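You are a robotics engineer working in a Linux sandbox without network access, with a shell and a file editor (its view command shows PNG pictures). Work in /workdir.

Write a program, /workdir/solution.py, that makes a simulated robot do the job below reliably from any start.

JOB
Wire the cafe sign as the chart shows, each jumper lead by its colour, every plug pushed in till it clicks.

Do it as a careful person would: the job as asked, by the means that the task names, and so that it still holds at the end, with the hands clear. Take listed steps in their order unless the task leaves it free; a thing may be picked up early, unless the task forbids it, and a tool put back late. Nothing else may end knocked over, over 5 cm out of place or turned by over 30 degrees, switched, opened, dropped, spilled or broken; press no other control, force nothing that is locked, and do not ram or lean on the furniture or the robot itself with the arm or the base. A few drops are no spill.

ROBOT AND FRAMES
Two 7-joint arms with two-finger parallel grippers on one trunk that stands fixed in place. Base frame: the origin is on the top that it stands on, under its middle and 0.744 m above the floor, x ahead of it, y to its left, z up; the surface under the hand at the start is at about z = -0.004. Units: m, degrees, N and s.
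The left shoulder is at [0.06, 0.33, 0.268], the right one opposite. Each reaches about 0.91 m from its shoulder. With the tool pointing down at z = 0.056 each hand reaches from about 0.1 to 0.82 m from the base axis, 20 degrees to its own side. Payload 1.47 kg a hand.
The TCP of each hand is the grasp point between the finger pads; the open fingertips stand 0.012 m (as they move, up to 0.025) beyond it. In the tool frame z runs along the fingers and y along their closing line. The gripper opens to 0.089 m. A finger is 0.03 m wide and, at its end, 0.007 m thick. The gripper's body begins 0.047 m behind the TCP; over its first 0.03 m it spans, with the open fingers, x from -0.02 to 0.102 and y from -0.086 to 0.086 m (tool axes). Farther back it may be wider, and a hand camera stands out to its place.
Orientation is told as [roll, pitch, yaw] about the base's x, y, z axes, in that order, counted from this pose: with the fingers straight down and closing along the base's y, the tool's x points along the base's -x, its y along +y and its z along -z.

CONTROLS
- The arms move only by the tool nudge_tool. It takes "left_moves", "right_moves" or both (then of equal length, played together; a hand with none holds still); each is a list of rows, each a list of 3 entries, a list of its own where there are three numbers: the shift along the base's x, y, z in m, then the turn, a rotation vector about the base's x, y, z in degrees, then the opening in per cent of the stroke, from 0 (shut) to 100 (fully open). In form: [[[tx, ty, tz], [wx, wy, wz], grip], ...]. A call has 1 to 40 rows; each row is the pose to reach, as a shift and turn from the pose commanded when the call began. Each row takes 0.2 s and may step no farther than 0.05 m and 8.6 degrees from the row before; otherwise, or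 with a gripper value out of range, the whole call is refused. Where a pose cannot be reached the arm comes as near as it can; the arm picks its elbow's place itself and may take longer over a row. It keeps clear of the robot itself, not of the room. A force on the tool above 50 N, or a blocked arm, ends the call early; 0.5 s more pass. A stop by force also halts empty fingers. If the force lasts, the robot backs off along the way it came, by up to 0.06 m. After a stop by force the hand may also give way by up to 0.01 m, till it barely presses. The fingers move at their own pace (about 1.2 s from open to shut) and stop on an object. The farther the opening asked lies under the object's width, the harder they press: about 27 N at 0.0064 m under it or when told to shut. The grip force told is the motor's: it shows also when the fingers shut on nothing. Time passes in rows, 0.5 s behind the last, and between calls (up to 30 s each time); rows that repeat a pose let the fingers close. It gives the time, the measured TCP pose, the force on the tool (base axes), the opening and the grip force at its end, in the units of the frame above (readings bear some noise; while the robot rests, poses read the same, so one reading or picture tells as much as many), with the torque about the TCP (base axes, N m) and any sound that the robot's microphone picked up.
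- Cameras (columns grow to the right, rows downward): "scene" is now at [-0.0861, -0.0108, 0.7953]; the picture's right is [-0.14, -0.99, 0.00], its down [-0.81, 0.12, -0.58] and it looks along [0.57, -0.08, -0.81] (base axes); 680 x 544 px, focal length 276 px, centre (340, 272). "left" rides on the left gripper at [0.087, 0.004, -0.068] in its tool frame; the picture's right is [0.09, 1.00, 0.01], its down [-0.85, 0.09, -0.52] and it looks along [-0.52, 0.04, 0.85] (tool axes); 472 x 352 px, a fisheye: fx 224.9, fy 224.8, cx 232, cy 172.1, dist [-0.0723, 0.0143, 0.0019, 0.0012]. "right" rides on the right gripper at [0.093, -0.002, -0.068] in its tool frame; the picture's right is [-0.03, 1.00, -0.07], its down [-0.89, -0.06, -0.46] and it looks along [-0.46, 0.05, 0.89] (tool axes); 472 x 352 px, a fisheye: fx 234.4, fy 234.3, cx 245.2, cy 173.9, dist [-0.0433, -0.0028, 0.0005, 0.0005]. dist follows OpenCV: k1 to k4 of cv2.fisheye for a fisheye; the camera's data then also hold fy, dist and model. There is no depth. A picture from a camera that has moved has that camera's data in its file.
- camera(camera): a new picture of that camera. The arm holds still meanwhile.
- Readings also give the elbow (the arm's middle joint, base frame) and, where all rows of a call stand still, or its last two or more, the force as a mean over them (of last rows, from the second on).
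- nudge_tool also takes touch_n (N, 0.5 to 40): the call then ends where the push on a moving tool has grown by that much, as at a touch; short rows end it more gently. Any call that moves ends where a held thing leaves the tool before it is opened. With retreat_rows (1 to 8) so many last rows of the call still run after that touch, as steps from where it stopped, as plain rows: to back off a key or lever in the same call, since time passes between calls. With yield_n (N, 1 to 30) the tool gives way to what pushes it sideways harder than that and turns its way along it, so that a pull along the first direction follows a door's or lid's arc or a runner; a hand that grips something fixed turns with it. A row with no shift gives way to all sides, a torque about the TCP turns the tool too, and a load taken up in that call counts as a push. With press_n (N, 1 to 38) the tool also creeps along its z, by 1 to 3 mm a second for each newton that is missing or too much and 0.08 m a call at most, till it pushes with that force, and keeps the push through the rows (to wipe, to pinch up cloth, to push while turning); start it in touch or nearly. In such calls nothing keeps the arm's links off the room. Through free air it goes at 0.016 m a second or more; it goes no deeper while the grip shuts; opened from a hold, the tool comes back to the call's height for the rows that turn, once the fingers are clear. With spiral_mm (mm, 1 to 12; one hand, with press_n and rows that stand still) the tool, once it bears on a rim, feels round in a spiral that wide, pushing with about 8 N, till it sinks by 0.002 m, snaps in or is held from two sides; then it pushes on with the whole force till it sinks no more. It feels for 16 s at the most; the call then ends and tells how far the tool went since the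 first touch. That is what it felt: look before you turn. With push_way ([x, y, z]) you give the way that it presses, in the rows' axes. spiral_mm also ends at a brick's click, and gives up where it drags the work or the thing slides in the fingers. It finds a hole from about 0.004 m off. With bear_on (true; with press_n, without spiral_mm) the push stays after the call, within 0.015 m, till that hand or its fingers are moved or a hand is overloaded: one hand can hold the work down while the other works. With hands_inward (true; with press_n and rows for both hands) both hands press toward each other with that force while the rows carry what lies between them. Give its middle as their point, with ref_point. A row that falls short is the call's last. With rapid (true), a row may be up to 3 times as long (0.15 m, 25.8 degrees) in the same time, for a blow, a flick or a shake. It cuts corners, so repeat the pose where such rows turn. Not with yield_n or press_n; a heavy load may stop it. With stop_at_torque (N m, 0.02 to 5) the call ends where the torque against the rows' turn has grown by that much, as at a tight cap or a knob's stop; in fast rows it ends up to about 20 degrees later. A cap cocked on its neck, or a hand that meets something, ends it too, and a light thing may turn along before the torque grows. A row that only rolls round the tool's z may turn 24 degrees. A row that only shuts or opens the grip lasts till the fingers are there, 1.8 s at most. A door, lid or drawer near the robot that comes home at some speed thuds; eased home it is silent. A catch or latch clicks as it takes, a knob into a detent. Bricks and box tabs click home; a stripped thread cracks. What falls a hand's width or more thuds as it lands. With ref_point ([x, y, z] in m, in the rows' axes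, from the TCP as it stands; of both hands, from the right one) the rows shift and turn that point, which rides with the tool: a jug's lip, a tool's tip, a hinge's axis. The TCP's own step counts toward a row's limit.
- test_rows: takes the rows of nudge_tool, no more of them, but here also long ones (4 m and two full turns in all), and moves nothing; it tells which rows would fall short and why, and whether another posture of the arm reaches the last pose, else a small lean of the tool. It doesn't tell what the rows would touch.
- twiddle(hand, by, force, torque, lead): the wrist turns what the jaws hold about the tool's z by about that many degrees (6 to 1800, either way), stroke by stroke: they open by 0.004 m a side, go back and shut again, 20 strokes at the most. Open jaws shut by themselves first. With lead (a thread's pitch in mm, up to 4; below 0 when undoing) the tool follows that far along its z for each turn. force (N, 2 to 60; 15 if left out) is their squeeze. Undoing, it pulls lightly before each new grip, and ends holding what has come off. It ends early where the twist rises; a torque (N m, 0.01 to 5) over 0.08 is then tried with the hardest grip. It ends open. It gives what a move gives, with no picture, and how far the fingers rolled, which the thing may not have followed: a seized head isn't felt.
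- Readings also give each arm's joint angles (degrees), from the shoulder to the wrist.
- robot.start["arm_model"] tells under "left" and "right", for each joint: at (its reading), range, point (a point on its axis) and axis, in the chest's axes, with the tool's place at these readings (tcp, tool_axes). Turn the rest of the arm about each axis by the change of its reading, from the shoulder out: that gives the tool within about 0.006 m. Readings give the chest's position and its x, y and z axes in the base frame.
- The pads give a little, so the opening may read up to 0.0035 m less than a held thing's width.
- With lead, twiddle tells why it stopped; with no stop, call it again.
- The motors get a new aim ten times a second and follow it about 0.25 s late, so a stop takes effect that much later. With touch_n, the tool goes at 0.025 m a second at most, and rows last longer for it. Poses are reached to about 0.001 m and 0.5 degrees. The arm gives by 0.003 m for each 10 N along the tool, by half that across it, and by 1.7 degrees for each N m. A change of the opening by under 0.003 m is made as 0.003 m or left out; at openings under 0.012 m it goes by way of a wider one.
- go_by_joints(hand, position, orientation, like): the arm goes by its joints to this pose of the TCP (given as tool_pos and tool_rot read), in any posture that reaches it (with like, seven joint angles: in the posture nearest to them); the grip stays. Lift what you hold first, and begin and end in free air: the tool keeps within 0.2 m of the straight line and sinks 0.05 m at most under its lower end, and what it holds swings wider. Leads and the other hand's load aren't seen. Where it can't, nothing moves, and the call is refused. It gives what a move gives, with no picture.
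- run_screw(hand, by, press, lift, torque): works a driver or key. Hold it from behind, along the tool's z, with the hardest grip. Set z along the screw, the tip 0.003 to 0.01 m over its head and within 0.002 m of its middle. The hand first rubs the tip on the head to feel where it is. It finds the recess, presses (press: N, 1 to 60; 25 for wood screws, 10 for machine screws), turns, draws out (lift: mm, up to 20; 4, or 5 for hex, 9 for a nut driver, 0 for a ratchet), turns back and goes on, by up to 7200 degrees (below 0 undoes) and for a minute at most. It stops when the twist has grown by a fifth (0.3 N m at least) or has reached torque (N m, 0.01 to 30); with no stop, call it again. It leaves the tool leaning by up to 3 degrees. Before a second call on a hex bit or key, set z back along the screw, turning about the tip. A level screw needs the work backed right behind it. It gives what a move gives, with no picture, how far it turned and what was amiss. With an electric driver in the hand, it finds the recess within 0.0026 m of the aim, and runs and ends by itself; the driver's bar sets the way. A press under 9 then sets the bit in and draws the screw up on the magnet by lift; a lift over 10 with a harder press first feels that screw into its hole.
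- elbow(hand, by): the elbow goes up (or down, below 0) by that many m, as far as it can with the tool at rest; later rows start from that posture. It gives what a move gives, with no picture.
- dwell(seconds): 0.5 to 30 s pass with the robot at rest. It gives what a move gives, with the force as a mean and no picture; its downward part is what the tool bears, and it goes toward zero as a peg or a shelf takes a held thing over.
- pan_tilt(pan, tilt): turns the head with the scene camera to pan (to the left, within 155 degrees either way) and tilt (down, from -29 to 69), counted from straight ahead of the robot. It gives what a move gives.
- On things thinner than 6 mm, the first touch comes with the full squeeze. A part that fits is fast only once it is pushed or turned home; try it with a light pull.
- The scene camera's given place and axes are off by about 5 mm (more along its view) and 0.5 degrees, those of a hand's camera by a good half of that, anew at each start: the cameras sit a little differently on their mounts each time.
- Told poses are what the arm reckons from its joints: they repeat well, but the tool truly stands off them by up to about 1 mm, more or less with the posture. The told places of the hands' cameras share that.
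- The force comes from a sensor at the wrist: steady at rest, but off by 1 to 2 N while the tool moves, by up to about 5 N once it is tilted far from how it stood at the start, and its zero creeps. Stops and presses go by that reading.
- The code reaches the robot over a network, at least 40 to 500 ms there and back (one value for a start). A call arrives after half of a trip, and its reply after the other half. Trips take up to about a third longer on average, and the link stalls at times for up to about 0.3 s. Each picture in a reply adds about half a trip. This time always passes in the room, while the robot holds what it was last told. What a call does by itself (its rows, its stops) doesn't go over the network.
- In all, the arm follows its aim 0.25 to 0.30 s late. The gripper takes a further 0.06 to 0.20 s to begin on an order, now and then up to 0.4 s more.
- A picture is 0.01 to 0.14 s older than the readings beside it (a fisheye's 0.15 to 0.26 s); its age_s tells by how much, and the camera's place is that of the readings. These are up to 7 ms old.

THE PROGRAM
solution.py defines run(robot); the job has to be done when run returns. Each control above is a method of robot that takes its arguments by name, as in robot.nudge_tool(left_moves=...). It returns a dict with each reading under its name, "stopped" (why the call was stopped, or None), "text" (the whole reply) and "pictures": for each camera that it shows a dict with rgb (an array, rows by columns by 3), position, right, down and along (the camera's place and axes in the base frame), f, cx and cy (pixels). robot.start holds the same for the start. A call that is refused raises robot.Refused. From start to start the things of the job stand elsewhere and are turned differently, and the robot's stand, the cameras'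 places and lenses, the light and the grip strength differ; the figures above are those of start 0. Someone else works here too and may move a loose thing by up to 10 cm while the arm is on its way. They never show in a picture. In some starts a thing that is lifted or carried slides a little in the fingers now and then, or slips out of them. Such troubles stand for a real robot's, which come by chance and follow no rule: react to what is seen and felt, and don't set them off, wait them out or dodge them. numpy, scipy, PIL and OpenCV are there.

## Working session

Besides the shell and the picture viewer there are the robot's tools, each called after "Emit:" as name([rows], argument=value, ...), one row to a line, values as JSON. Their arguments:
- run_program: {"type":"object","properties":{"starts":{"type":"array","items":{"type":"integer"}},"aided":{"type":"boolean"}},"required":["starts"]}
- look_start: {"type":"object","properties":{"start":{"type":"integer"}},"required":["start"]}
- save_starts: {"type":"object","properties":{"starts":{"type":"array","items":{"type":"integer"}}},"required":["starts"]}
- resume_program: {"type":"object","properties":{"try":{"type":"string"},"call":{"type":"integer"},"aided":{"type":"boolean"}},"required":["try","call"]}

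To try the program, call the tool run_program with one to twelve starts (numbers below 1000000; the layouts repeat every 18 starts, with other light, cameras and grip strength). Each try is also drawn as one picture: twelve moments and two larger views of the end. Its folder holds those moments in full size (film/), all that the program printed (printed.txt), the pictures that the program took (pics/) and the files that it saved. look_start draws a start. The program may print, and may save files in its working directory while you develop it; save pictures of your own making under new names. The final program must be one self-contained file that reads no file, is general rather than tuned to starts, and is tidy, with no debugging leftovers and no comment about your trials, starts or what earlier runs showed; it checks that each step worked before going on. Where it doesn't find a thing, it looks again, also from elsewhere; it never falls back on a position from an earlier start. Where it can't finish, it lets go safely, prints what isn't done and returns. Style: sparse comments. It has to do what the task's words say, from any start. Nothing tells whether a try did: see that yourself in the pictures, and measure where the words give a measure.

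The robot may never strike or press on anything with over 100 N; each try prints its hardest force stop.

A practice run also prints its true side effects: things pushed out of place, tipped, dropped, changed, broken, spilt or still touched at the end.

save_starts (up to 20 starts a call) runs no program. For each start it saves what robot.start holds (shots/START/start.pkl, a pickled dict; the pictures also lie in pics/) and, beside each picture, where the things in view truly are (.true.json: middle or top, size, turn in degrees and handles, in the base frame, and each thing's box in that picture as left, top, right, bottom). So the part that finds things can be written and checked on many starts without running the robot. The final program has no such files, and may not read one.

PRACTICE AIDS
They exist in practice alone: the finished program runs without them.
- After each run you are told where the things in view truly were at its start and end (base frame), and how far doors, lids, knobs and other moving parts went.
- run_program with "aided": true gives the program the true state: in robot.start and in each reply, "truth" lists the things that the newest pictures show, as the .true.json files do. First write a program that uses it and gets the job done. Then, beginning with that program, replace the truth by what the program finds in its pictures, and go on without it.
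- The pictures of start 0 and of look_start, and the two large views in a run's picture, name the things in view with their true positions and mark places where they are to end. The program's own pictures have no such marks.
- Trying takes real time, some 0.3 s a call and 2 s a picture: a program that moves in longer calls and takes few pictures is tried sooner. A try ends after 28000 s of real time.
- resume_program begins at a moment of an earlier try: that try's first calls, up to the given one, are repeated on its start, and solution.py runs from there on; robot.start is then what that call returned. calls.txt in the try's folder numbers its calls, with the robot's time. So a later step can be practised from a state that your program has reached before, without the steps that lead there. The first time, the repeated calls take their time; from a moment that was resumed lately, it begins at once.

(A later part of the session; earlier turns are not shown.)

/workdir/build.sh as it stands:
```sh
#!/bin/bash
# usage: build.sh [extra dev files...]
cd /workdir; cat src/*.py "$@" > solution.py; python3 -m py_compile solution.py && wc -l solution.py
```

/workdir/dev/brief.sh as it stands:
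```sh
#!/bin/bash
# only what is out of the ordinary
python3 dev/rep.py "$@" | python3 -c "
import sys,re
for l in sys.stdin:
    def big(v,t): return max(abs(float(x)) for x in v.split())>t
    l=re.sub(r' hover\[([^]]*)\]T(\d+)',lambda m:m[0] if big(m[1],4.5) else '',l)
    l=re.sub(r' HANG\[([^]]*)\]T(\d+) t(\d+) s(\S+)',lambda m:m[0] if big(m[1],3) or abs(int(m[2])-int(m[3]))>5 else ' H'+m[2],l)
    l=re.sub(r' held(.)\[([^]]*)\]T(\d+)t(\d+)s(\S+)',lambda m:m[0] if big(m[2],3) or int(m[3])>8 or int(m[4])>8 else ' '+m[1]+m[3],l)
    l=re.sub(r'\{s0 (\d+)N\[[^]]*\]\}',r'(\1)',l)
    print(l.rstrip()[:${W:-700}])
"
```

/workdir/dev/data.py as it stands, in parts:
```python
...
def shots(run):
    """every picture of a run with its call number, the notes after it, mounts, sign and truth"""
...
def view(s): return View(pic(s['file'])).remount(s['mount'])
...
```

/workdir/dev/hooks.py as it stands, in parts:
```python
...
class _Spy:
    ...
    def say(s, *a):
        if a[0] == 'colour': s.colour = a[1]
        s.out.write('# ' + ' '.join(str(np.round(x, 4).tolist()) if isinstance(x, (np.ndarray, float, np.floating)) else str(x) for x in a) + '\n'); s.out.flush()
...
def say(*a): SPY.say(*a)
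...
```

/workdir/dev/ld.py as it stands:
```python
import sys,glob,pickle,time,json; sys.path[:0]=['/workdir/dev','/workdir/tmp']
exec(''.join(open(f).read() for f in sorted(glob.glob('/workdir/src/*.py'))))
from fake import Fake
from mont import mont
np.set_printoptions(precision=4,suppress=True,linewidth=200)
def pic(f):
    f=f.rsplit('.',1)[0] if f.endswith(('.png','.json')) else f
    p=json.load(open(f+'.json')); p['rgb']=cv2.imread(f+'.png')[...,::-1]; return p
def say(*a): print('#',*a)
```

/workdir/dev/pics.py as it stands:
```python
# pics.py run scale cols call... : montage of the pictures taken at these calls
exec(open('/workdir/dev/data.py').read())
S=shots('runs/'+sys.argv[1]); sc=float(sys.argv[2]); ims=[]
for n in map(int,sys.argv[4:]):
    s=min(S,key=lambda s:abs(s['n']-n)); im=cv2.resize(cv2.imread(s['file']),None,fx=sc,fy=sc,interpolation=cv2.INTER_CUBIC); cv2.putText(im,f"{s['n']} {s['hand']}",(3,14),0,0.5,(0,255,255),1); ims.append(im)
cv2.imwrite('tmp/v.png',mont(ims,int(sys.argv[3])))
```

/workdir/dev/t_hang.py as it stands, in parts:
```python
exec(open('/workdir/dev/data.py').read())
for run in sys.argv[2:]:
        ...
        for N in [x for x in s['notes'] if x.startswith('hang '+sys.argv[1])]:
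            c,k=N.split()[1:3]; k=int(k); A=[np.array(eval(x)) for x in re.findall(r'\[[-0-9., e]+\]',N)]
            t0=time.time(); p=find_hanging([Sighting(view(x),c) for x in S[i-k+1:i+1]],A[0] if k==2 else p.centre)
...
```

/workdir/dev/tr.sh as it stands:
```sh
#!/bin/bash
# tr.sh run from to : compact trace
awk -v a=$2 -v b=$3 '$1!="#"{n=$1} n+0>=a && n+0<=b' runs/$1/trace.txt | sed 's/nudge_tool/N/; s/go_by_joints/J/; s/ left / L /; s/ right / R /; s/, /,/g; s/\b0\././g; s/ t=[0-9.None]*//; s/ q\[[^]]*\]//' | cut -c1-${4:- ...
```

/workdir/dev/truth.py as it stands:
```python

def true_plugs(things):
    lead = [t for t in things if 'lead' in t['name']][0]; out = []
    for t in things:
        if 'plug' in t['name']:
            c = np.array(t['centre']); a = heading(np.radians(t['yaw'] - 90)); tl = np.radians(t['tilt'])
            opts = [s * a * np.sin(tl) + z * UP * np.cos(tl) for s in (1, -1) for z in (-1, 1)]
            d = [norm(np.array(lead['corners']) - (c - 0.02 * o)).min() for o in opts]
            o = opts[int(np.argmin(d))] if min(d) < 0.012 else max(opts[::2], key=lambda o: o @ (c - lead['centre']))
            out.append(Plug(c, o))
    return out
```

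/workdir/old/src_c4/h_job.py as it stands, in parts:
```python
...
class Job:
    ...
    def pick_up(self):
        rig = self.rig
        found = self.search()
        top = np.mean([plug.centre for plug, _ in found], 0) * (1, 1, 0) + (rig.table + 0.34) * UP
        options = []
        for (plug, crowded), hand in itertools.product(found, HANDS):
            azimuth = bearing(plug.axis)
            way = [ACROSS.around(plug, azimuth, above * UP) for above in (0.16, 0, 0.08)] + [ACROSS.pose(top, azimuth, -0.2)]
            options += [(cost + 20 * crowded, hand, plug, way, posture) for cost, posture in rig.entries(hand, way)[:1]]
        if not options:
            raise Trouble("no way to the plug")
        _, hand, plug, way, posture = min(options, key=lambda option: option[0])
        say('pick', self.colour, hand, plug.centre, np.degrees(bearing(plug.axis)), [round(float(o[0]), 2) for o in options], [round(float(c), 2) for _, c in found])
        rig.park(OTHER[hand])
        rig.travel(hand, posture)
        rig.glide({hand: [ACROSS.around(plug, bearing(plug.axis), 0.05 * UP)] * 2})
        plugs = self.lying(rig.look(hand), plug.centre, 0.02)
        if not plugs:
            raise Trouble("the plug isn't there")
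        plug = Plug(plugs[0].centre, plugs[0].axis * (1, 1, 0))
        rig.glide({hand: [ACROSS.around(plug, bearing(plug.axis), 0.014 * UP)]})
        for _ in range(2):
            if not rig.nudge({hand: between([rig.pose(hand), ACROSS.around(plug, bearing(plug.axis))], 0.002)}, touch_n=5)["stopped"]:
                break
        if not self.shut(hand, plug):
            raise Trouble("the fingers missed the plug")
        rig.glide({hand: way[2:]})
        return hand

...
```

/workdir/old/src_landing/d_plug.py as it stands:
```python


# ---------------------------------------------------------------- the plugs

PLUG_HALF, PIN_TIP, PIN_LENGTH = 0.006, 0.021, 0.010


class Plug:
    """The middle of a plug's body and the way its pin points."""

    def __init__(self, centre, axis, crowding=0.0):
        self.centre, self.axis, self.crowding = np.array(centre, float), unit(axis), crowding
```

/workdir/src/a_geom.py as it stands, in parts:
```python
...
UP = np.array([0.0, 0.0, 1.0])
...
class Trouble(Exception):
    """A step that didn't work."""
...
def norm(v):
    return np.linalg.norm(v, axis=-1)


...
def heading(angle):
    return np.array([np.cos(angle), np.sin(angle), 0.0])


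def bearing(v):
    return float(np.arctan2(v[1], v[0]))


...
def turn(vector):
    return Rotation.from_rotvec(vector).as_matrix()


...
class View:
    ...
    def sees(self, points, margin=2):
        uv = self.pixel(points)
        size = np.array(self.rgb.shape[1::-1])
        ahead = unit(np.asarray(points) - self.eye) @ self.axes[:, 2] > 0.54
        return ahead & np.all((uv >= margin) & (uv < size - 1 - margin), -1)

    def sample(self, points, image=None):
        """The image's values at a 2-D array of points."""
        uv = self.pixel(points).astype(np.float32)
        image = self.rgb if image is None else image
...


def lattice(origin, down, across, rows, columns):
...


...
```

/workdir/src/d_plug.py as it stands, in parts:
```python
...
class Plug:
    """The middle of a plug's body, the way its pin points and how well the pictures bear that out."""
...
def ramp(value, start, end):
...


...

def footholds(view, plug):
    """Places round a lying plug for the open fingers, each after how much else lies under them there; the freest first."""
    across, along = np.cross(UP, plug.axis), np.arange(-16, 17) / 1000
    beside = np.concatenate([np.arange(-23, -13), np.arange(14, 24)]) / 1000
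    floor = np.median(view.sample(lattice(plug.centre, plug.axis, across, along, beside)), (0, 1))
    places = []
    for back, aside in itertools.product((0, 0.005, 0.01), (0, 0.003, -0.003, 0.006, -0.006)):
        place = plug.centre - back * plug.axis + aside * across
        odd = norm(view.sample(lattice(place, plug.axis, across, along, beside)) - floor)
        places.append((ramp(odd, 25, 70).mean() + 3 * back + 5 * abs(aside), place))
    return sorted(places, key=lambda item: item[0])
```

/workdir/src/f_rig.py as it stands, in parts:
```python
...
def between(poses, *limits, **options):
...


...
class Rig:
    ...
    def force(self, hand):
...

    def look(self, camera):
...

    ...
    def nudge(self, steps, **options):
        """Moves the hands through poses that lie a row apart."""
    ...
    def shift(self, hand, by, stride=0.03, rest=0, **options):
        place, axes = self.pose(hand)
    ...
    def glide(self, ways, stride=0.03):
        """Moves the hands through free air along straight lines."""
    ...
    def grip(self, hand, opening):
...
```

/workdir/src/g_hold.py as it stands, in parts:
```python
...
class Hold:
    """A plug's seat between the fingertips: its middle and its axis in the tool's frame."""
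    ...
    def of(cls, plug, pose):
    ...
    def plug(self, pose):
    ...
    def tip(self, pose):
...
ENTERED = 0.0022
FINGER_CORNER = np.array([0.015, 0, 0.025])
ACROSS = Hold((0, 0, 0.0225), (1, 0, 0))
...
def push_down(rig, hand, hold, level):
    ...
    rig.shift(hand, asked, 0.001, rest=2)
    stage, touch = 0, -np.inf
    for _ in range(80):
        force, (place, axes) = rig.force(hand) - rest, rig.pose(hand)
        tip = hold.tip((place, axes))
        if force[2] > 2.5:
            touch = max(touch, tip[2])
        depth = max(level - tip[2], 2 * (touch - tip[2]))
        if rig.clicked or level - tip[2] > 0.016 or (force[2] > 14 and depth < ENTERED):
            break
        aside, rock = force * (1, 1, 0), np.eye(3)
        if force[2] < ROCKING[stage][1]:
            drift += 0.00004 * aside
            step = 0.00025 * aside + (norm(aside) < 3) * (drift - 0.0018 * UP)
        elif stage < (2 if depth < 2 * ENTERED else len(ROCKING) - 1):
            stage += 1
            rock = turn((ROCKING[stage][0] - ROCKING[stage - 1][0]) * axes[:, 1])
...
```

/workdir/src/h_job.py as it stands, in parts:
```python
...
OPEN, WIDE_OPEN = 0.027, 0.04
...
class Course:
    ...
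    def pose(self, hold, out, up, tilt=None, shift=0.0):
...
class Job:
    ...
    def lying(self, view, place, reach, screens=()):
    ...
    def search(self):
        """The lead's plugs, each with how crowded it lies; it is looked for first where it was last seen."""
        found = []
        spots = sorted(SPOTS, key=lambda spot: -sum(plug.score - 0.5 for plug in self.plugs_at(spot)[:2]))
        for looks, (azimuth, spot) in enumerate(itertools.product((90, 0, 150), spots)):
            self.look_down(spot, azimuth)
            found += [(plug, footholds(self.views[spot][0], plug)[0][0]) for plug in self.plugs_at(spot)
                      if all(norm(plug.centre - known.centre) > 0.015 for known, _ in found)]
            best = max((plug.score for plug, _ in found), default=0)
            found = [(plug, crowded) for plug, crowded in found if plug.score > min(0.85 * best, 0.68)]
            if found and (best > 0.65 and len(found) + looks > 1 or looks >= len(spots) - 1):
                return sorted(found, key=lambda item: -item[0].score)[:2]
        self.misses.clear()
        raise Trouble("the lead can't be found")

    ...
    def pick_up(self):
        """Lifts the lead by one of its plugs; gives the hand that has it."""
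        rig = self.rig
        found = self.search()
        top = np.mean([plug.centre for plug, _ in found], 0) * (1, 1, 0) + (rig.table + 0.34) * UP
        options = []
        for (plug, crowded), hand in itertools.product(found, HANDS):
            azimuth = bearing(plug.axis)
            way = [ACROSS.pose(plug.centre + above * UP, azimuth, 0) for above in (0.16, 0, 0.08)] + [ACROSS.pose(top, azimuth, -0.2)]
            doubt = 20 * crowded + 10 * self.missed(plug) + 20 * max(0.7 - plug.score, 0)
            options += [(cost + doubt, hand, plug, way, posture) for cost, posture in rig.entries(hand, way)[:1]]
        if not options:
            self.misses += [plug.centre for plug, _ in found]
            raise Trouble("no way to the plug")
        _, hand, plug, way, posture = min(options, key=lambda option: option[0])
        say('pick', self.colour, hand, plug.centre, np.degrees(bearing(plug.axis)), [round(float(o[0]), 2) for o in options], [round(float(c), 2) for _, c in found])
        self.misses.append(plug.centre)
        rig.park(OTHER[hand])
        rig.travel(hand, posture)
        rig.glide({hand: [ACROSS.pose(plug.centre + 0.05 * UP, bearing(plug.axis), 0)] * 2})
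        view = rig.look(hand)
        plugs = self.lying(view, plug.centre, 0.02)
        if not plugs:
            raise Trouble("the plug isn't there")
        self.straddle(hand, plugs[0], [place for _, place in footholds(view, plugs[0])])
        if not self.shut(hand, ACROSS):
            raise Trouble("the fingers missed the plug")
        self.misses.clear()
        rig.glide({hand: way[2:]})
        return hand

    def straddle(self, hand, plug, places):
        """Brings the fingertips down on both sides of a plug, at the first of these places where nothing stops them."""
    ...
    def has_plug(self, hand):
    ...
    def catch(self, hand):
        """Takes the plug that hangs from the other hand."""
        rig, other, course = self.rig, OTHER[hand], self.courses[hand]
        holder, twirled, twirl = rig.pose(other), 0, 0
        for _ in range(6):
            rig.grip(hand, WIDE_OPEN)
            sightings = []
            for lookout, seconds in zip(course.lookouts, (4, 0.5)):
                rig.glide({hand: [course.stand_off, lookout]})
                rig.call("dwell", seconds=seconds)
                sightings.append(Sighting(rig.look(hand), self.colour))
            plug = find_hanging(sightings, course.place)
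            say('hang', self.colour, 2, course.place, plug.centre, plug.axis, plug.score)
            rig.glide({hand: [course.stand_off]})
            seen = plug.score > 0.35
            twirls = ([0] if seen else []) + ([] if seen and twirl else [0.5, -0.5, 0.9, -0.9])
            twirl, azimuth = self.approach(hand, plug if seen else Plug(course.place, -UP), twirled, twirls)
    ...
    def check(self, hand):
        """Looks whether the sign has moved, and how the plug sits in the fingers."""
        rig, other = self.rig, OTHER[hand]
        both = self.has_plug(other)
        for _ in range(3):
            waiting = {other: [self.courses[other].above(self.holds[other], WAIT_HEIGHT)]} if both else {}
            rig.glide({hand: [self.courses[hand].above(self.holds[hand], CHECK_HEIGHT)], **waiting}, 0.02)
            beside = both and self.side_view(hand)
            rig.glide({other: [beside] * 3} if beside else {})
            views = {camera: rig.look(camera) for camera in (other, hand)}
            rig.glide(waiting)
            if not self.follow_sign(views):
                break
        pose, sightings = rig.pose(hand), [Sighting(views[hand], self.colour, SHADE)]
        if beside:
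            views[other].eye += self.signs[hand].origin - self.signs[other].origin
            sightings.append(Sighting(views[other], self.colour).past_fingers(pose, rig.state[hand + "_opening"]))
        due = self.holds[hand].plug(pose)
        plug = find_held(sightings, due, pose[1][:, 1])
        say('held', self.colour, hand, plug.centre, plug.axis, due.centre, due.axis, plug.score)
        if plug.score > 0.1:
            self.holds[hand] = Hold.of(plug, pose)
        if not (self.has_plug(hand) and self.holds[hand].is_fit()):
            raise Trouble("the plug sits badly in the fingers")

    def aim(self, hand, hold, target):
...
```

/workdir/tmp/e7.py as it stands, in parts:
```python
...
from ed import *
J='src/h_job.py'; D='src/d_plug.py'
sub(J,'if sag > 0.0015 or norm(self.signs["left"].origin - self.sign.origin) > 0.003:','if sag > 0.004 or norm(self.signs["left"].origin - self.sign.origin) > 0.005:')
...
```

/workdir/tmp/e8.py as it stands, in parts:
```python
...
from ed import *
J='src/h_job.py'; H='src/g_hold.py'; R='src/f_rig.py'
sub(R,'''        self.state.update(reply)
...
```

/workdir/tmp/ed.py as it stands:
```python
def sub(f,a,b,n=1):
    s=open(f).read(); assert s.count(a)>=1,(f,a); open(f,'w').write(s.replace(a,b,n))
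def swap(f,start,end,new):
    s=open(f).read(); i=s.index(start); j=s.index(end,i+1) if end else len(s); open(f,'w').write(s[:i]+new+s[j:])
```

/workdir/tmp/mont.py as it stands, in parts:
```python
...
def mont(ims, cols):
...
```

View /workdir/runs/022_start4/film.png

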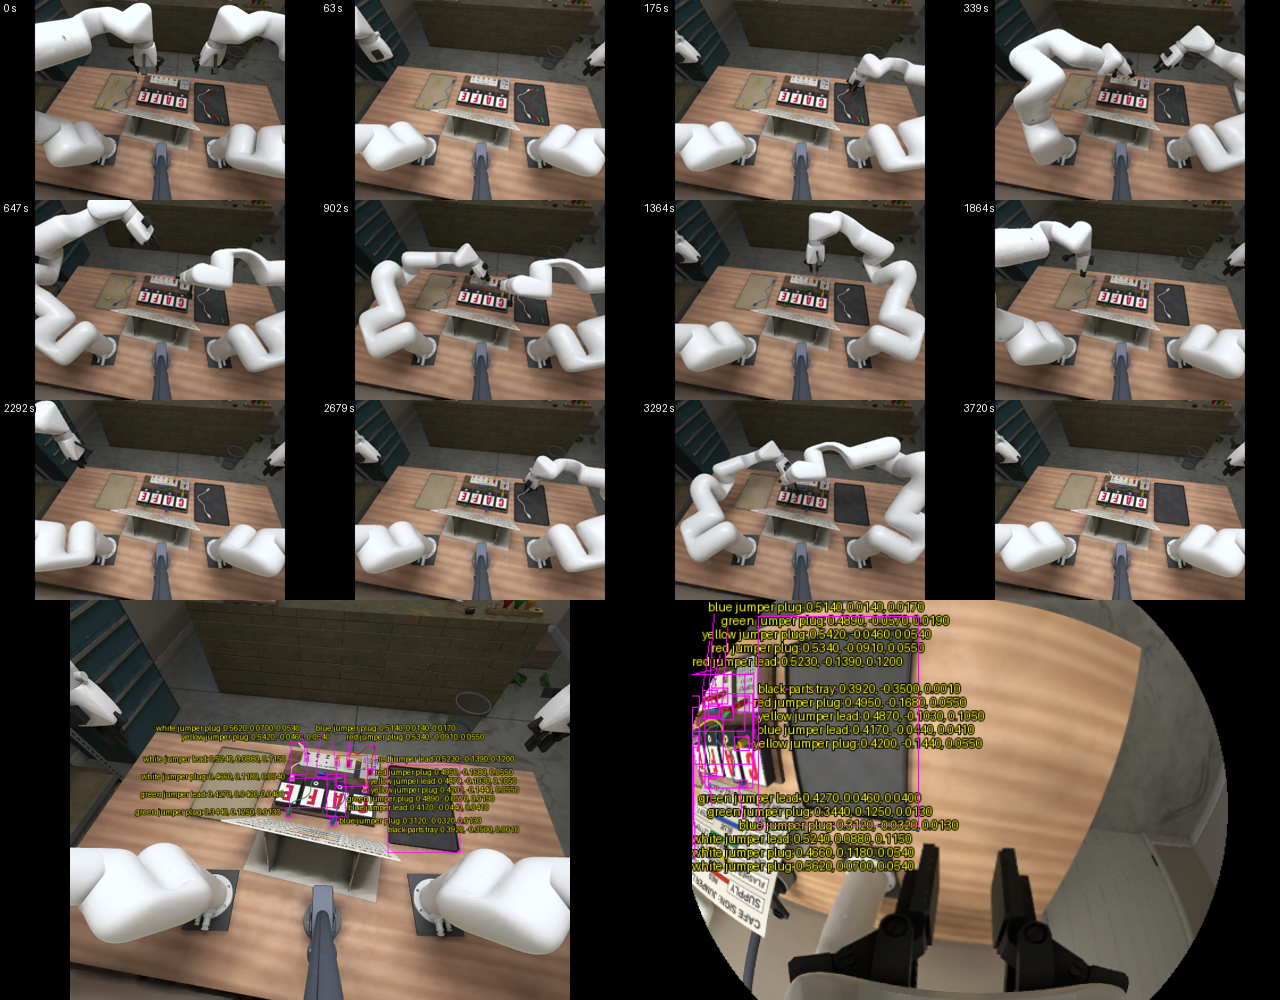

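```bash
cd /workdir && grep -n "^# pick\|^# lying red" runs/022_start4/trace.txt | head -24 | tail -18 | cut -c1-200; grep -B1 "^# lying red 0.02 " runs/022_start4/trace.txt | grep camera | cut -d' ' -f1; dev/tr.sh 022_start4 77 92 150 | grep -v "^#"; sed -n '/def straddle/,/def shut/p' src/h_job.py; python3 dev/pics.py 022_start4 1.4 2 80 85
```

```text
99:# lying red 0.02 [([0.4977, -0.3801, 0.0044], 0.8)]
125:# lying red 0.27 []
126:# lying red 0.27 [([0.501, -0.3817, 0.0043], 0.83), ([0.2576, -0.374, 0.0043], 0.79), ([0.2859, -0.3608, 0.0041], 0.53), ([0.4024, -0.3296, 0.0042], 0.46)]
127:# lying red 0.27 []
128:# lying red 0.27 [([0.2588, -0.3724, 0.0042], 0.87), ([0.5015, -0.3802, 0.0043], 0.85), ([0.4764, -0.3674, 0.0041], 0.41), ([0.2733, -0.3714, 0.0042], 0.35)]
132:# lying red 0.27 [([0.2591, -0.3725, 0.0042], 0.85), ([0.502, -0.3807, 0.0042], 0.84), ([0.4754, -0.3666, 0.0041], 0.44), ([0.4907, -0.3681, 0.0042], 0.39)]
133:# pick red right [0.502, -0.3807, 0.0042] -26.891 [14.51] [0.02, 0.22]
137:# lying red 0.02 [([0.4981, -0.3803, 0.0044], 0.8), ([0.5227, -0.3838, 0.0042], -0.0)]
163:# lying red 0.27 []
164:# lying red 0.27 [([0.501, -0.3817, 0.0043], 0.83), ([0.2576, -0.374, 0.0043], 0.79), ([0.2859, -0.3608, 0.0041], 0.53), ([0.4024, -0.3296, 0.0042], 0.46)]
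165:# lying red 0.27 []
166:# lying red 0.27 [([0.2591, -0.3725, 0.0042], 0.85), ([0.502, -0.3807, 0.0042], 0.84), ([0.4754, -0.3666, 0.0041], 0.44), ([0.4907, -0.3681, 0.0042], 0.39)]
170:# lying red 0.27 [([0.2589, -0.3727, 0.0042], 0.87), ([0.5006, -0.3798, 0.0042], 0.82), ([0.4751, -0.3667, 0.004], 0.47), ([0.4907, -0.368, 0.0042], 0.38)]
171:# pick red right [0.5006, -0.3798, 0.0042] -26.0605 [23.5] [0.02, 0.17]
175:# lying red 0.02 [([0.4968, -0.3799, 0.0042], 0.77)]
430:# pick yellow left [0.5859, 0.3669, 0.0042] -1.9652 [0.54, 1.46] [0.02, 0.04]
540:# pick yellow left [0.406, 0.3955, 0.0043] 101.3602 [0.38, 0.6] [0.02, 0.02]
687:# pick green right [0.4996, -0.4256, 0.0043] -22.3949 [0.1] [0.0, 0.0]
85
110
135
77 camera R 
78 J R  [.388,-.2347,.2801] [3.6,-6.2,128.5] F[.0,.5,.1] op .0276 g0.1 dq 1.7 | [.5,-.381,.004]y62t90 [.258,-.374,.004]y116t90
79 J R  [.402,-.4269,.2382] [.0,11.3,110.0] F[-.6,.3,.3] op .0276 g0.0 dq 3.0 | [.5,-.381,.004]y62t90 [.258,-.374,.004]y116t90
80 dwell None  | [.5,-.381,.004]y62t90 [.258,-.374,.004]y116t90
81 camera R 
82 J R  [.4494,-.4156,.2703] [-4.1,9.1,131.0] F[-.3,.1,.3] op .0276 g0.1 dq 3.8 | [.5,-.381,.004]y62t90 [.258,-.374,.004]y116t90
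83 J R  [.5011,-.3799,.1863] [.2,-.1,152.9] F[-.3,-.1,.3] op .0276 g0.1 dq 2.5 | [.5,-.381,.004]y62t90 [.258,-.374,.004]y116t90
84 N R  [.5014,-.3804,.0774] [.0,.2,152.3] F[-.1,.1,.2] op .0276 g0.1 | [.5,-.381,.004]y62t90 [.258,-.374,.004]y116t90
85 camera R 
86 N R  [.5008,-.375,.0422] [-.3,-.2,153.2] F[.0,.4,.6] op .0276 g0.1 | [.5,-.381,.004]y62t90 [.258,-.374,.004]y116t90
87 N R {'touch_n': 4} [.5008,-.3742,.0363] [.0,.1,152.7] F[-.2,.7,.2] op .0276 g0.0 | [.5,-.381,.004]y62t90 [.258,-.374,.004]y116t90 {'stopped': "stop
88 N R  [.5001,-.3744,.0384] [.1,.1,152.7] F[.2,.1,.2] op .0276 g0.1 | [.5,-.381,.004]y62t90 [.258,-.374,.004]y116t90
89 N R  [.4952,-.3858,.0432] [.1,.1,152.7] F[-.1,.2,.0] op .0276 g0.1 | [.5,-.381,.004]y62t90 [.258,-.374,.004]y116t90
90 N R {'touch_n': 4} [.495,-.3854,.0363] [.1,.1,153.2] F[-.4,.1,.6] op .0276 g0.0 | [.5,-.381,.004]y62t90 [.258,-.374,.004]y116t90 {'stopped': "stopp
91 N R  [.495,-.3856,.0386] [.1,.1,153.2] F[.3,.3,.1] op .0276 g0.0 | [.5,-.381,.004]y62t90 [.258,-.374,.004]y116t90
92 N R  [.497,-.38,.0429] [-.3,-.1,152.7] F[.2,.2,-.1] op .0276 g0.1 | [.5,-.381,.004]y62t90 [.258,-.374,.004]y116t90
    def straddle(self, hand, plug, places):
        """Brings the fingertips down on both sides of a plug, at the first of these places where nothing stops them."""
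        rig = self.rig
        spread = [places[0]]
        for place in places:
            if norm(place - spread).min() > 0.0055:
                spread.append(place)
        for place in spread[:4] + spread[:1]:
            above, below = (ACROSS.pose(place + up * UP, bearing(plug.axis), 0) for up in (0.016, -0.011))
            rig.glide({hand: [above] * 2})
            rig.nudge({hand: between([above, below], 0.0015)}, touch_n=4)
            left = rig.pose(hand)[0][2] - below[0][2]
            say('touch', left - 0.011, (place - plug.centre) @ above[1])
            rig.shift(hand, 0.0025 * UP)
            if left < 0.0125:
                return

    def shut(self, hand, hold):
```

View /workdir/tmp/v.png

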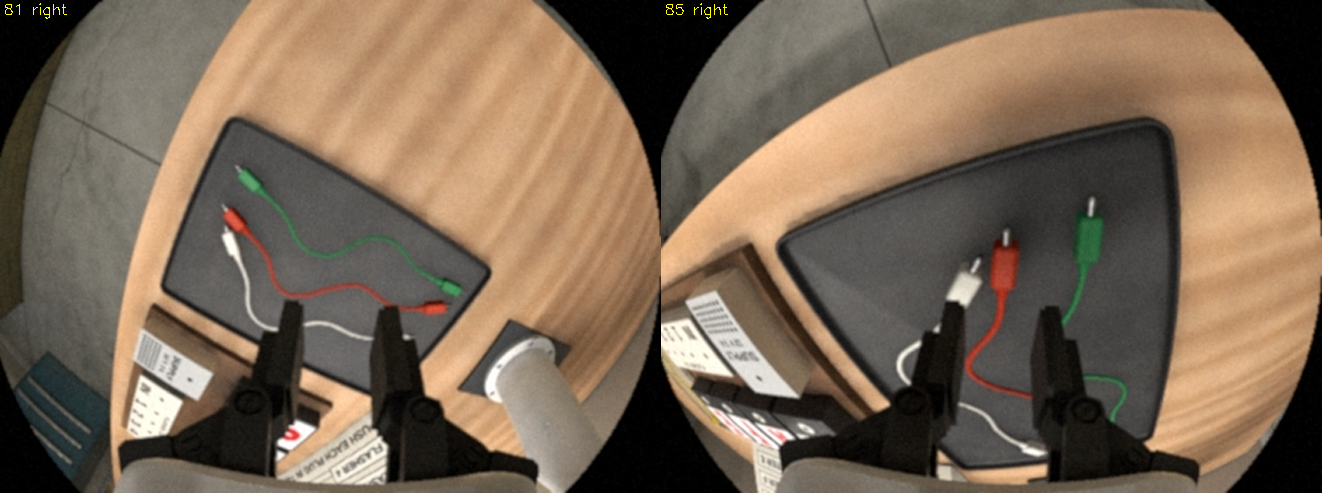

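```bash
cd /workdir && python3 - <<'EOF'
exec(open('/workdir/tmp/ed.py').read())
swap('src/d_plug.py','def footholds',None,'''def footholds(view, plug):
    """Where the open fingers may come down, ahead and aside of a lying plug, each after how crowded it is there."""
    across, along = np.cross(UP, plug.axis), np.arange(-16, 17) / 1000
    beside = np.concatenate([np.arange(-22, -13), np.arange(14, 23)]) / 1000
    floor = np.median(view.sample(lattice(plug.centre, plug.axis, across, along, beside)), (0, 1))
    options, spread = [], []
    for ahead, aside in itertools.product(np.arange(-7, 8) * 0.005, np.arange(-2, 3) * 0.0025):
        odd = norm(view.sample(lattice(plug.centre, plug.axis, across, along + ahead, beside + aside)) - floor)
        options.append((ramp(odd, 25, 70).mean() + 2 * abs(ahead) + 5 * abs(aside), ahead, aside))
    for option in sorted(options):
        if all(abs(option[1] - ahead) / 0.014 + abs(option[2] - aside) / 0.007 > 1 for _, ahead, aside in spread):
            spread.append(option)
    return spread[:7]
''')
swap('src/h_job.py','    def straddle','    def shut','''    def straddle(self, hand, plug, places):
        """Sets the fingertips down at the first of these footholds where nothing stops them, and slides them round the plug."""
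        rig, azimuth = self.rig, bearing(plug.axis)
        for _, ahead, aside in places:
            place = plug.centre + turn(azimuth * UP) @ (ahead, aside, 0)
            above, level, below = (ACROSS.pose(place + up * UP, azimuth, 0) for up in (0.016, 0, -0.011))
            rig.glide({hand: [above] * 2})
            rig.nudge({hand: between([above, below], 0.0015)}, touch_n=4)
            height = (rig.pose(hand)[0] - level[0])[2]
            say('touch', height, np.array([ahead, aside]))
            if height < 0.003:
                rig.shift(hand, 0.0025 * UP)
                return rig.shift(hand, -ahead * heading(azimuth), 0.002, rest=2, touch_n=3)
            rig.glide({hand: [above]})
        raise Trouble("no room for the fingers beside the plug")

''')
sub('src/h_job.py','''"""The lead's plugs, each with how crowded it lies; it''','''"""The lead's plugs, each with its footholds; it''')
sub('src/h_job.py','footholds(self.views[spot][0], plug)[0][0])','footholds(self.views[spot][0], plug))')
sub('src/h_job.py','found = [(plug, crowded) for plug, crowded in found if','found = [(plug, places) for plug, places in found if')
sub('src/h_job.py','for (plug, crowded), hand in','for (plug, places), hand in')
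sub('src/h_job.py','doubt = 20 * crowded +','doubt = 30 * places[0][0] +')
sub('src/h_job.py','(cost + doubt, hand, plug, way, posture)','(cost + doubt, hand, plug, places, way, posture)')
sub('src/h_job.py','_, hand, plug, way, posture = min','_, hand, plug, places, way, posture = min')
sub('src/h_job.py','[round(float(c), 2) for _, c in found]','[round(float(c[0][0]), 2) for _, c in found]')
sub('src/h_job.py','''        view = rig.look(hand)
        plugs = self.lying(view, plug.centre, 0.02)''','''        plugs = self.lying(rig.look(hand), plug.centre, 0.02)''')
sub('src/h_job.py','[place for _, place in footholds(view, plugs[0])])','places)')
sub('src/h_job.py','''        for _ in range(6):
            rig.grip(hand, WIDE_OPEN)
''','''        for _ in range(6):
            rig.grip(hand, WIDE_OPEN)
            if not self.has_plug(other):
                raise Trouble("the lead has slipped out")
''')
sub('src/h_job.py','''            self.holds[hand] = Hold.of(plug, pose)
        if not''','''            self.holds[hand] = Hold.of(plug, pose)
        elif beside and len(self.courses[hand].tried) < 3:
            self.holds[hand].failed = True
        if not''')
sub('src/g_hold.py','''        if rig.clicked or level - tip[2] > 0.016 or (force[2] > 14 and depth < ENTERED):''','''        grounded = (place + axes @ FINGER_CORNER)[2] < level - 0.001
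        if rig.clicked or grounded or (force[2] > 14 and depth < ENTERED):''')
EOF
cat > dev/t_foot.py <<'EOF'
exec(open('/workdir/dev/data.py').read())
ims=[]
for run in sys.argv[1:]:
    S=shots(run); seen=set()
    for s in S:
        for N in s['notes']:
            if N.startswith('pick') and N.split()[1] not in seen:
                seen.add(N.split()[1])
                c=np.array(eval(re.findall(r'\[[-0-9., e]+\]',N)[0])); az=np.radians(float(N.split(']')[1].split()[0]))
                v=view(s); p=Plug(c,heading(az))
                if not v.sees(c): continue
                F=footholds(v,p); st=np.arange(-60,60,0.66)/1000
                im=np.ascontiguousarray(np.uint8(v.sample(lattice(c,p.axis,np.cross(UP,p.axis),st,st[25:-25])))[...,::-1])
                for k,(cost,a,b) in list(enumerate(F[:2]))[::-1]:
                    for sg in (1,-1):
                        q=[(int((b+sg*y)*1515+91-25),int((a+x)*1515+91)) for x,y in ((-.015,.0135),(.015,.0205))]
                        cv2.rectangle(im,*q,[(0,255,255),(255,0,255)][k],1)
                cv2.putText(im,f"{run[14:]} {F[0][0]:.2f}",(2,12),0,0.4,(0,0,255),1); ims.append((F[0][0],im))
ims.sort(key=lambda x:-x[0]); cv2.imwrite('tmp/v.png',mont([i for _,i in ims[:20]],10))
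EOF
python3 dev/t_foot.py runs/022* runs/021* runs/020_start{6,15,16,17} runs/019_start0
```

```text
(no output)
```

View /workdir/tmp/v.png

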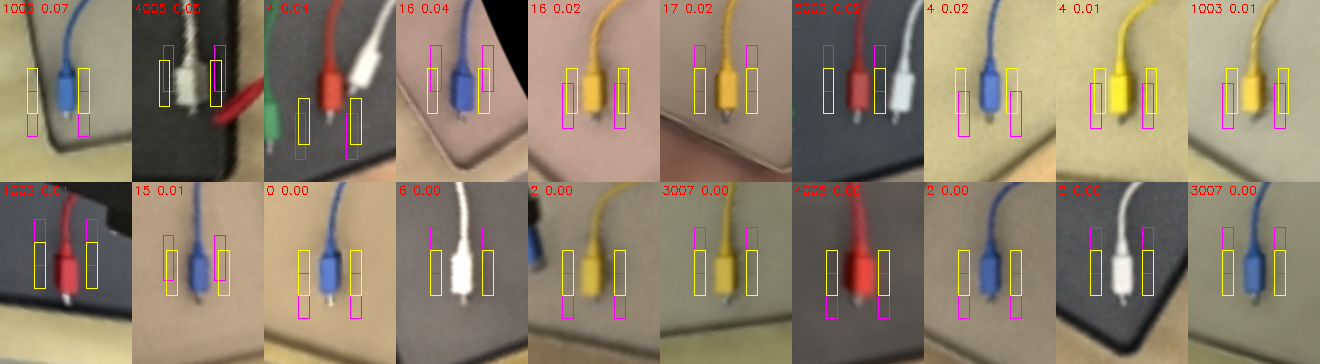

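```bash
cd /workdir && python3 - <<'EOF'
exec(open('/workdir/tmp/ed.py').read())
swap('src/d_plug.py','def footholds',None,'''def footholds(view, plug):
    """Where the open fingers may come down, ahead and aside of a lying plug, each after how crowded it is there."""
    steps = np.arange(-52, 53) / 1000
    patch = view.sample(lattice(plug.centre, plug.axis, np.cross(UP, plug.axis), steps, steps))
    floor = np.median(patch[:, abs(steps) < 0.022], (0, 1))
    odd = ramp(norm(patch - floor), 25, 70) * (abs(steps) > 0.0105)
    options, spread = [], []
    for ahead, aside in itertools.product(np.arange(-7, 8) * 0.005, np.arange(-2, 3) * 0.003):
        under = odd[abs(steps - ahead) < 0.0165][:, abs(steps - aside) < 0.0225]
        outward = [np.maximum.accumulate(half, 1) for half in (under[:, 22:], under[:, 22::-1])]
        options.append((2 * np.mean(outward) + 2 * abs(ahead) + 5 * abs(aside), ahead, aside))
    for option in sorted(options):
        if all(abs(option[1] - ahead) / 0.014 + abs(option[2] - aside) / 0.007 > 1 for _, ahead, aside in spread):
            spread.append(option)
    return spread[:7]
''')
sub('src/h_job.py','return rig.shift(hand, -ahead * heading(azimuth), 0.002, rest=2, touch_n=3)','return rig.shift(hand, (np.clip(ahead, -0.008, 0) - ahead) * heading(azimuth), 0.002, touch_n=3)')
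EOF
python3 dev/t_foot.py runs/022* runs/021* runs/020_start{6,13,15,16,17} runs/019_start{0,13}
for r in runs/022* runs/021* runs/020_start{6,15,16,17}; do awk '/^# touch/{f=1} f&&/ g2[0-9]| g3[0-9]| g1[0-9]/{for(i=1;i<=NF;i++) if($i=="op") printf "%.1f ", 1000*$(i+1); f=0}' $r/trace.txt; echo; done; grep "^# touch" runs/021_start1003/trace.txt
```

```text
12.3 12.7 12.3 12.3 12.7 12.3 12.3 12.7 
0.0 0.0 12.8 12.8 12.8 12.8 12.8 12.8 
12.0 12.0 12.0 12.0 12.0 
12.7 13.2 12.7 13.2 12.7 
12.7 12.7 12.7 12.7 12.7 
12.5 12.5 12.5 12.9 12.5 
13.0 13.0 13.0 13.0 13.0 
11.9 11.9 11.9 11.9 12.3 
12.5 12.5 17.2 12.5 12.5 12.5 
12.9 12.9 12.9 12.9 12.9 
# touch -0.0039 [0.0, 0.0, 0.0]
# touch -0.0046 [0.0, -0.003, 0.0]
# touch -0.0034 [0.0, 0.0, 0.0]
# touch 0.0056 [0.0, 0.0, 0.0]
# touch 0.0059 [-0.005, 0.003, 0.0001]
# touch 0.0057 [-0.01, 0.0, 0.0002]
# touch -0.0019 [-0.01, -0.006, 0.0002]
# touch -0.0039 [0.0, 0.0, 0.0]
```

View /workdir/tmp/v.png

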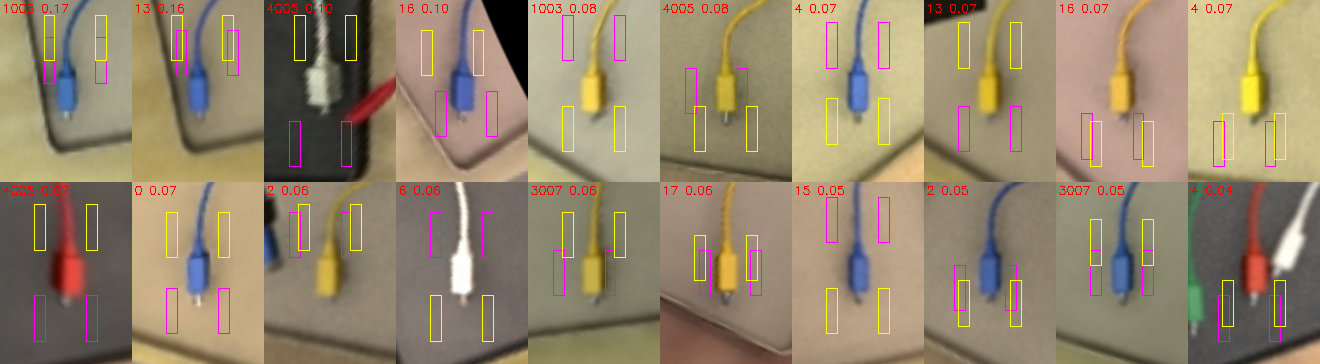

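```bash
cd /workdir && sed -i 's/ramp(norm(patch - floor), 25, 70) \* (abs(steps) > 0.0105)/ramp(norm(patch - floor), 30, 75) * (abs(steps) > 0.0125)/' src/d_plug.py && python3 dev/t_foot.py runs/022* runs/021* runs/020_start{6,13,15,16,17} runs/019_start{0,13}; n=$(grep -m1 "op 0.0172" runs/020_start16/trace.txt | cut -d' ' -f1); dev/tr.sh 020_start16 $((n-3)) $((n+5)) 150; W=300 dev/brief.sh runs/020_start16
```

```text
325 N R  [.4178,-.0219,.0851] [.0,.0,-159.9] F[.6,.5,-.7] op .0273 g0.1 | [.46,-.098,.015]y-20t90 [.421,-.019,.053]y92t65
326 N R {'touch_n': 4} [.4184,-.0215,.0649] [.0,.0,-159.9] F[.9,.1,-.6] op .0273 g0.1 | [.46,-.098,.015]y-20t90 [.421,-.019,.053]y92t65 {'stopped': "s
# touch -.0056
327 N R  [.4183,-.0218,.0676] [.0,.0,-159.9] F[.7,.1,-.6] op .0273 g0.1 | [.46,-.098,.015]y-20t90 [.421,-.019,.053]y92t65
328 N R  [.4183,-.0218,.0676] [.0,.0,-159.9] F[.6,.2,-.4] op .0172 g27.6 | [.46,-.098,.015]y-20t90 [.421,-.02,.053]y92t65
329 N R  [.4239,-.0192,.3557] [-.1,-11.2,-146.8] F[.7,.0,-1.0] op .0172 g27.8 | [.445,-.087,.157]y-68t37 [.424,-.018,.341]y98t54
# plan ('FLASHER 1','LETTER C') [75.0,135.0] 4.277 [1.3761,.3617] .0171 .49
330 J R  [.408,-.0523,.3899] [13.5,-12.8,-107.9] F[.7,-.1,-.6] op .0172 g27.8 dq 15.7 | [.423,-.093,.185]y-33t23 [.411,-.053,.376]y141t53
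331 J R  [.4102,-.073,.4154] [16.8,-27.8,-67.6] F[-.4,-.2,-1.5] op .0172 g27.9 dq 3.9 | [.477,-.082,.223]y21t27 [.415,-.074,.402]y180t39
332 J R  [.4178,-.0568,.4127] [.1,-42.8,-16.3] F[.2,-.4,-.6] op .0172 g27.7 dq 5.1 | [.464,-.063,.222]y80t20 [.425,-.059,.401]y-143t22
333 J L  [.4868,.3983,.3494] [8.7,.0,-154.9] F[.1,.5,-.6] op .0273 g0.0 dq 2.9 | [.467,-.036,.222]y74t23 [.425,-.059,.401]y-143t22

== runs/020_start16
red@75 hover [-1.5 0.9 0.3]T90 H5 H13 l0 r0 {s 15N[0.0 -0.1 -7.5]} l2 {s 8N[0.3 -0.2 -7.3]}
yellow@161 hover [-0.3 -0.1 0.2]T90 H27 !!215 # trouble a hand fell short !!235 # trouble a hand fell short !!255 # trouble a hand fell short !!275 # trouble a hand fell short !!295 # trouble a hand fell short hover [-3.3 -3.1 -5.0]T65 H23 !!363 # trouble a hand fell short H30 l1 r1 {s 16N[0.7 -0.7 
green@429 hover [-1.6 0.2 0.3]T90 H3 H13 l1 r2 {s 12N[0.6 -0.5 -8.1]} l8 {N 12N[0.7 -0.4 -0.1]} {N 13N[0.3 1.4 0.3]} {s 32N[-0.9 -0.1 -9.4]}
blue@553 hover [0.1 0.3 0.0]T90 H6 H19 l3 r0 {s 8N[0.4 -0.1 -8.1]} l1 {s 10N[0.5 -0.2 -6.4]}
white@650 hover [-1.5 1.9 0.4]T90 H9 H12 l1 r3 {s 18N[-0.5 0.6 -11]} l6 {s 16N[-0.9 -0.3 -8.5]}
```

View /workdir/tmp/v.png

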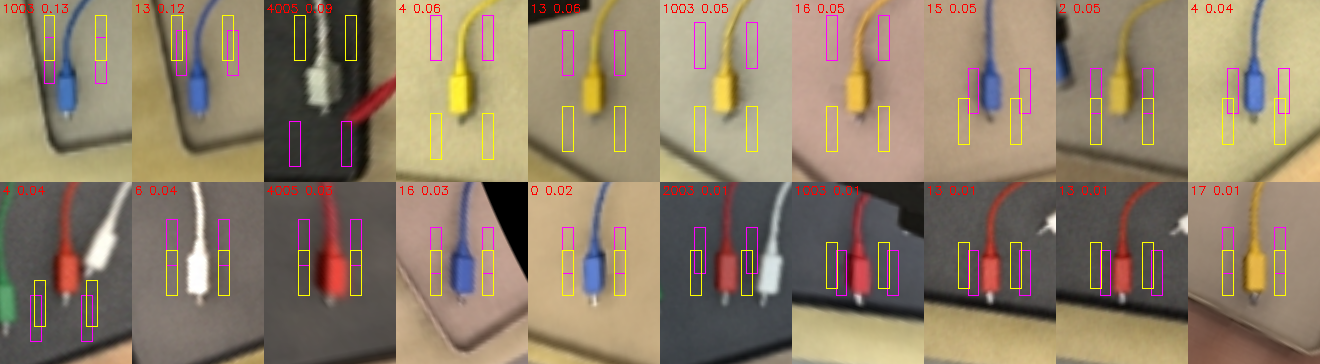

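```bash
cd /workdir && cat > tmp/f.py <<'EOF'
exec(open('/workdir/dev/data.py').read())
np.set_printoptions(precision=0,linewidth=220)
for run,col in (('022_start4','yellow'),('021_start1003','yellow'),('020_start15','blue'),('021_start1003','blue'),('020_start13','blue')):
    s=next(s for s in shots('runs/'+run) if any(N.startswith('pick '+col) for N in s['notes'])); N=[N for N in s['notes'] if N.startswith('pick')][0]
    c=np.array(eval(re.findall(r'\[[-0-9., e]+\]',N)[0])); az=np.radians(float(N.split(']')[1].split()[0])); v=view(s); plug=Plug(c,heading(az))
    steps = np.arange(-52, 53) / 1000
    patch = v.sample(lattice(plug.centre, plug.axis, np.cross(UP, plug.axis), steps, steps))
    floor = np.median(patch[:, abs(steps) < 0.022], (0, 1)); print(run,col,floor, norm(patch-floor)[42:63].mean(0)[28:77:2]); print(np.round(1000*np.array(footholds(v,plug))).tolist())
EOF
python3 tmp/f.py
```

```text
022_start4 yellow [201. 190. 135.] [ 10.   6.   7.   7.   7.   6.   4.  21.  58.  94. 108. 109. 105.  92. 153. 170. 159. 113.  58.  44.  33.  24.  15.   9.   6.]
[[60.0, 30.0, 0.0], [70.0, -35.0, 0.0], [76.0, 20.0, -3.0], [84.0, 0.0, -6.0], [87.0, -25.0, -3.0], [100.0, 35.0, -6.0], [100.0, 35.0, 6.0]]
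021_start1003 yellow [182. 176. 149.] [  7.   4.   3.   5.   5.   5.   6.  19.  47.  82. 100. 104.  98.  90. 143. 168. 122.  75.  55.  38.  28.  18.  12.   9.   6.]
[[54.0, 25.0, 0.0], [71.0, -30.0, 0.0], [75.0, 0.0, -6.0], [82.0, 20.0, -6.0], [89.0, -20.0, -3.0], [93.0, 10.0, -3.0], [101.0, -35.0, -6.0]]
020_start15 blue [178. 155. 131.] [  3.   4.   6.  11.  19.  31.  42.  58.  85. 140. 151. 120. 110. 110. 106.  82.  35.   8.   3.   3.   4.   6.  10.  14.  15.]
[[46.0, 20.0, 0.0], [50.0, 0.0, 6.0], [56.0, -25.0, 0.0], [59.0, 5.0, 0.0], [70.0, 15.0, 6.0], [70.0, 35.0, 0.0], [70.0, -10.0, 3.0]]
021_start1003 blue [143. 141. 123.] [ 29.  26.  23.  59. 125. 126.  91.  68.  62.  71.  86.  97.  99.  97.  98.  87.  33.  10.   5.   8.  16.  22.  27.  29.  33.]
[[129.0, -35.0, 6.0], [184.0, -20.0, 6.0], [233.0, 0.0, 6.0], [243.0, 15.0, 6.0], [276.0, -30.0, 0.0], [313.0, -10.0, 3.0], [358.0, 30.0, 6.0]]
020_start13 blue [140. 130. 105.] [ 26.  23.  26.  59. 108. 100.  70.  52.  50.  71.  94. 106. 108. 105.  99.  74.  27.   7.   5.  10.  18.  25.  29.  33.  35.]
[[115.0, -35.0, 3.0], [137.0, -25.0, 6.0], [195.0, -10.0, 6.0], [228.0, 15.0, 6.0], [304.0, -20.0, 0.0], [312.0, 30.0, 6.0], [319.0, 35.0, 0.0]]
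```

```bash
cd /workdir && sed -i 's/ramp(norm(patch - floor), 30, 75)/ramp(norm(patch - floor) \/ (norm(floor) + 100), 0.125, 0.25)/; s/2 \* np.mean(outward) + 2 \* abs(ahead)/2 * np.mean(outward) + 2.5 * abs(ahead)/' src/d_plug.py && python3 tmp/f.py | grep "^\[" && sed -i 's/doubt = 30 \* places/doubt = 20 * places/' src/h_job.py && ./build.sh dev/hooks.py && cat dev/t_all.py | head -40
```

```text
[[8.0, 0.0, 0.0], [41.0, 15.0, 0.0], [45.0, -15.0, 0.0], [46.0, -5.0, -6.0], [55.0, -5.0, 6.0], [58.0, 10.0, -6.0], [68.0, 10.0, 6.0]]
[[11.0, 0.0, 0.0], [39.0, -15.0, 0.0], [47.0, -5.0, -6.0], [47.0, 10.0, -3.0], [55.0, 20.0, 0.0], [59.0, -5.0, 6.0], [72.0, 10.0, 6.0]]
[[0.0, 0.0, 0.0], [38.0, -15.0, 0.0], [38.0, 15.0, 0.0], [42.0, -5.0, -6.0], [42.0, -5.0, 6.0], [55.0, 10.0, -6.0], [55.0, 10.0, 6.0]]
[[122.0, -35.0, 6.0], [147.0, -20.0, 6.0], [188.0, -5.0, 6.0], [214.0, 15.0, 6.0], [264.0, -30.0, 0.0], [300.0, 30.0, 6.0], [319.0, 35.0, 0.0]]
[[108.0, -30.0, 6.0], [138.0, -15.0, 6.0], [174.0, -35.0, 0.0], [180.0, 0.0, 6.0], [203.0, 15.0, 6.0], [245.0, 35.0, 0.0], [284.0, 30.0, 6.0]]
1717 solution.py
# whole job on the kinematic stand-in, perception replaced by the saved true places
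exec(open('/workdir/dev/ld.py').read()); exec(open('/workdir/dev/truth.py').read())
import traceback
W=[('red','SUPPLY','FLASHER IN')]+[(c,'FLASHER '+n,'LETTER '+l) for c,n,l in zip(['yellow','green','blue','white'],'1234','CAFE')]
def say(*a):
    if a[0]=='plan': print(' ',a[1][0][0]+a[1][0][-1],a[2].round().astype(int).tolist(),f'{a[3]:.0f} g{a[5]*1000:.0f}',end='',sep='')
    if a[0]=='approach' and (a[1] or a[3]>0.15): print(f' t{a[1]}/{a[3]:.1f}',end='')
    if a[0]=='pick': print(' |',a[2][0],end='')
def grip(s,h,o): s.opening[h]=o; s.state[h+'_opening']=s.robot.st[h+'_opening']=max(o,0.0124); return max(o,0.0124)
Rig.grip=grip; Rig.look=lambda s,c: View(s.robot.start['pictures'][c])
def search(j):
    T=[t for t in j.things if t['name'].startswith(j.colour)]
    lead=[t for t in T if 'lead' in t['name']]
    c=np.array(lead[0]['centre']) if lead else np.array([0.45,0.35 if j.colour in('yellow','blue') else -0.35,0.003])
    j.now=[Plug(c+(s*0.115,rng.normal(0,.02),0.004),heading(np.pi*(s<0)+rng.normal(0,.5)),score=1) for s in (1,-1)]
    return [(p,rng.exponential(0.03)) for p in j.now]
Job.straddle=lambda j,h,p,pl: j.rig.glide({h:[ACROSS.pose(p.centre,bearing(p.axis),0)]}); Job.search=search; Job.lying=lambda j,v,p,r,*a: sorted(j.now,key=lambda q:norm(q.centre-p))
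def find_hanging(s,place):
    global H
    if len(s)==2: H=Plug(place+rng.normal(0,.01,3),rng.normal(0,.16,3)*(1,1,0)-UP,score=1)
    return H
find_held=lambda s,due,a: (len(s)<2 and J.has_plug('left') and J.has_plug('right') and print(' noside',end=''),due)[1]
Job.follow_sign=lambda j,v: False
def push_in(j,h,n): j.rig.glide({h:[j.courses[h].above(j.holds[h],HOME_HEIGHT,0)]}); return True
Job.push_in=push_in
for n in map(int,sys.argv[1:]):
    rng=np.random.default_rng(n); f=Fake(globals(),n%18); f.st['stopped']=None; J=job=Job(f); sc=View(f.start['pictures']['scene']); job.sign,m=find_sign(sc); job.chart,o=find_chart(sc)
    job.things=[t for g in glob.glob(f'shots/{n%18}/pics/*.true.json') for t in (lambda d:d['things'] if isinstance(d,dict) else d)(json.load(open(g)))]
    job.signs={h:job.sign for h in HANDS}; job.wiring=W; job.refurnish(); t=time.time(); print(n,f'{m:.2f} {o:.2f} ',end='')
    try:
        job.rig.park(*HANDS)
        for h in HANDS: print(''.join('+' if job.rig.look_at(h,job.sign.place((0.02,SIDE[h]*v,0)),d,np.degrees(job.sign.yaw)+SIDE[h]*a,tl) else '-' for v,d,a,tl in SURVEY[:6]),end=' ')
        print('+' if job.rig.look_at('right',job.chart.place(0,0.18),0.28,np.degrees(job.chart.yaw),-49,10) else '-',end='')
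    except Trouble as e: print(' !!',e,end='')
    for job.colour,*ends in W:
        try:
            job.courses={}
            while not set(ends)<=set(job.plugged): job.advance(tuple(ends))
        except Trouble as e:
            print(' !!',e,[x.lineno for x in traceback.extract_tb(e.__traceback__)][1],[x.name for x in traceback.extract_tb(e.__traceback__)][2],end=''); job.plugged+=ends; job.refurnish()
```

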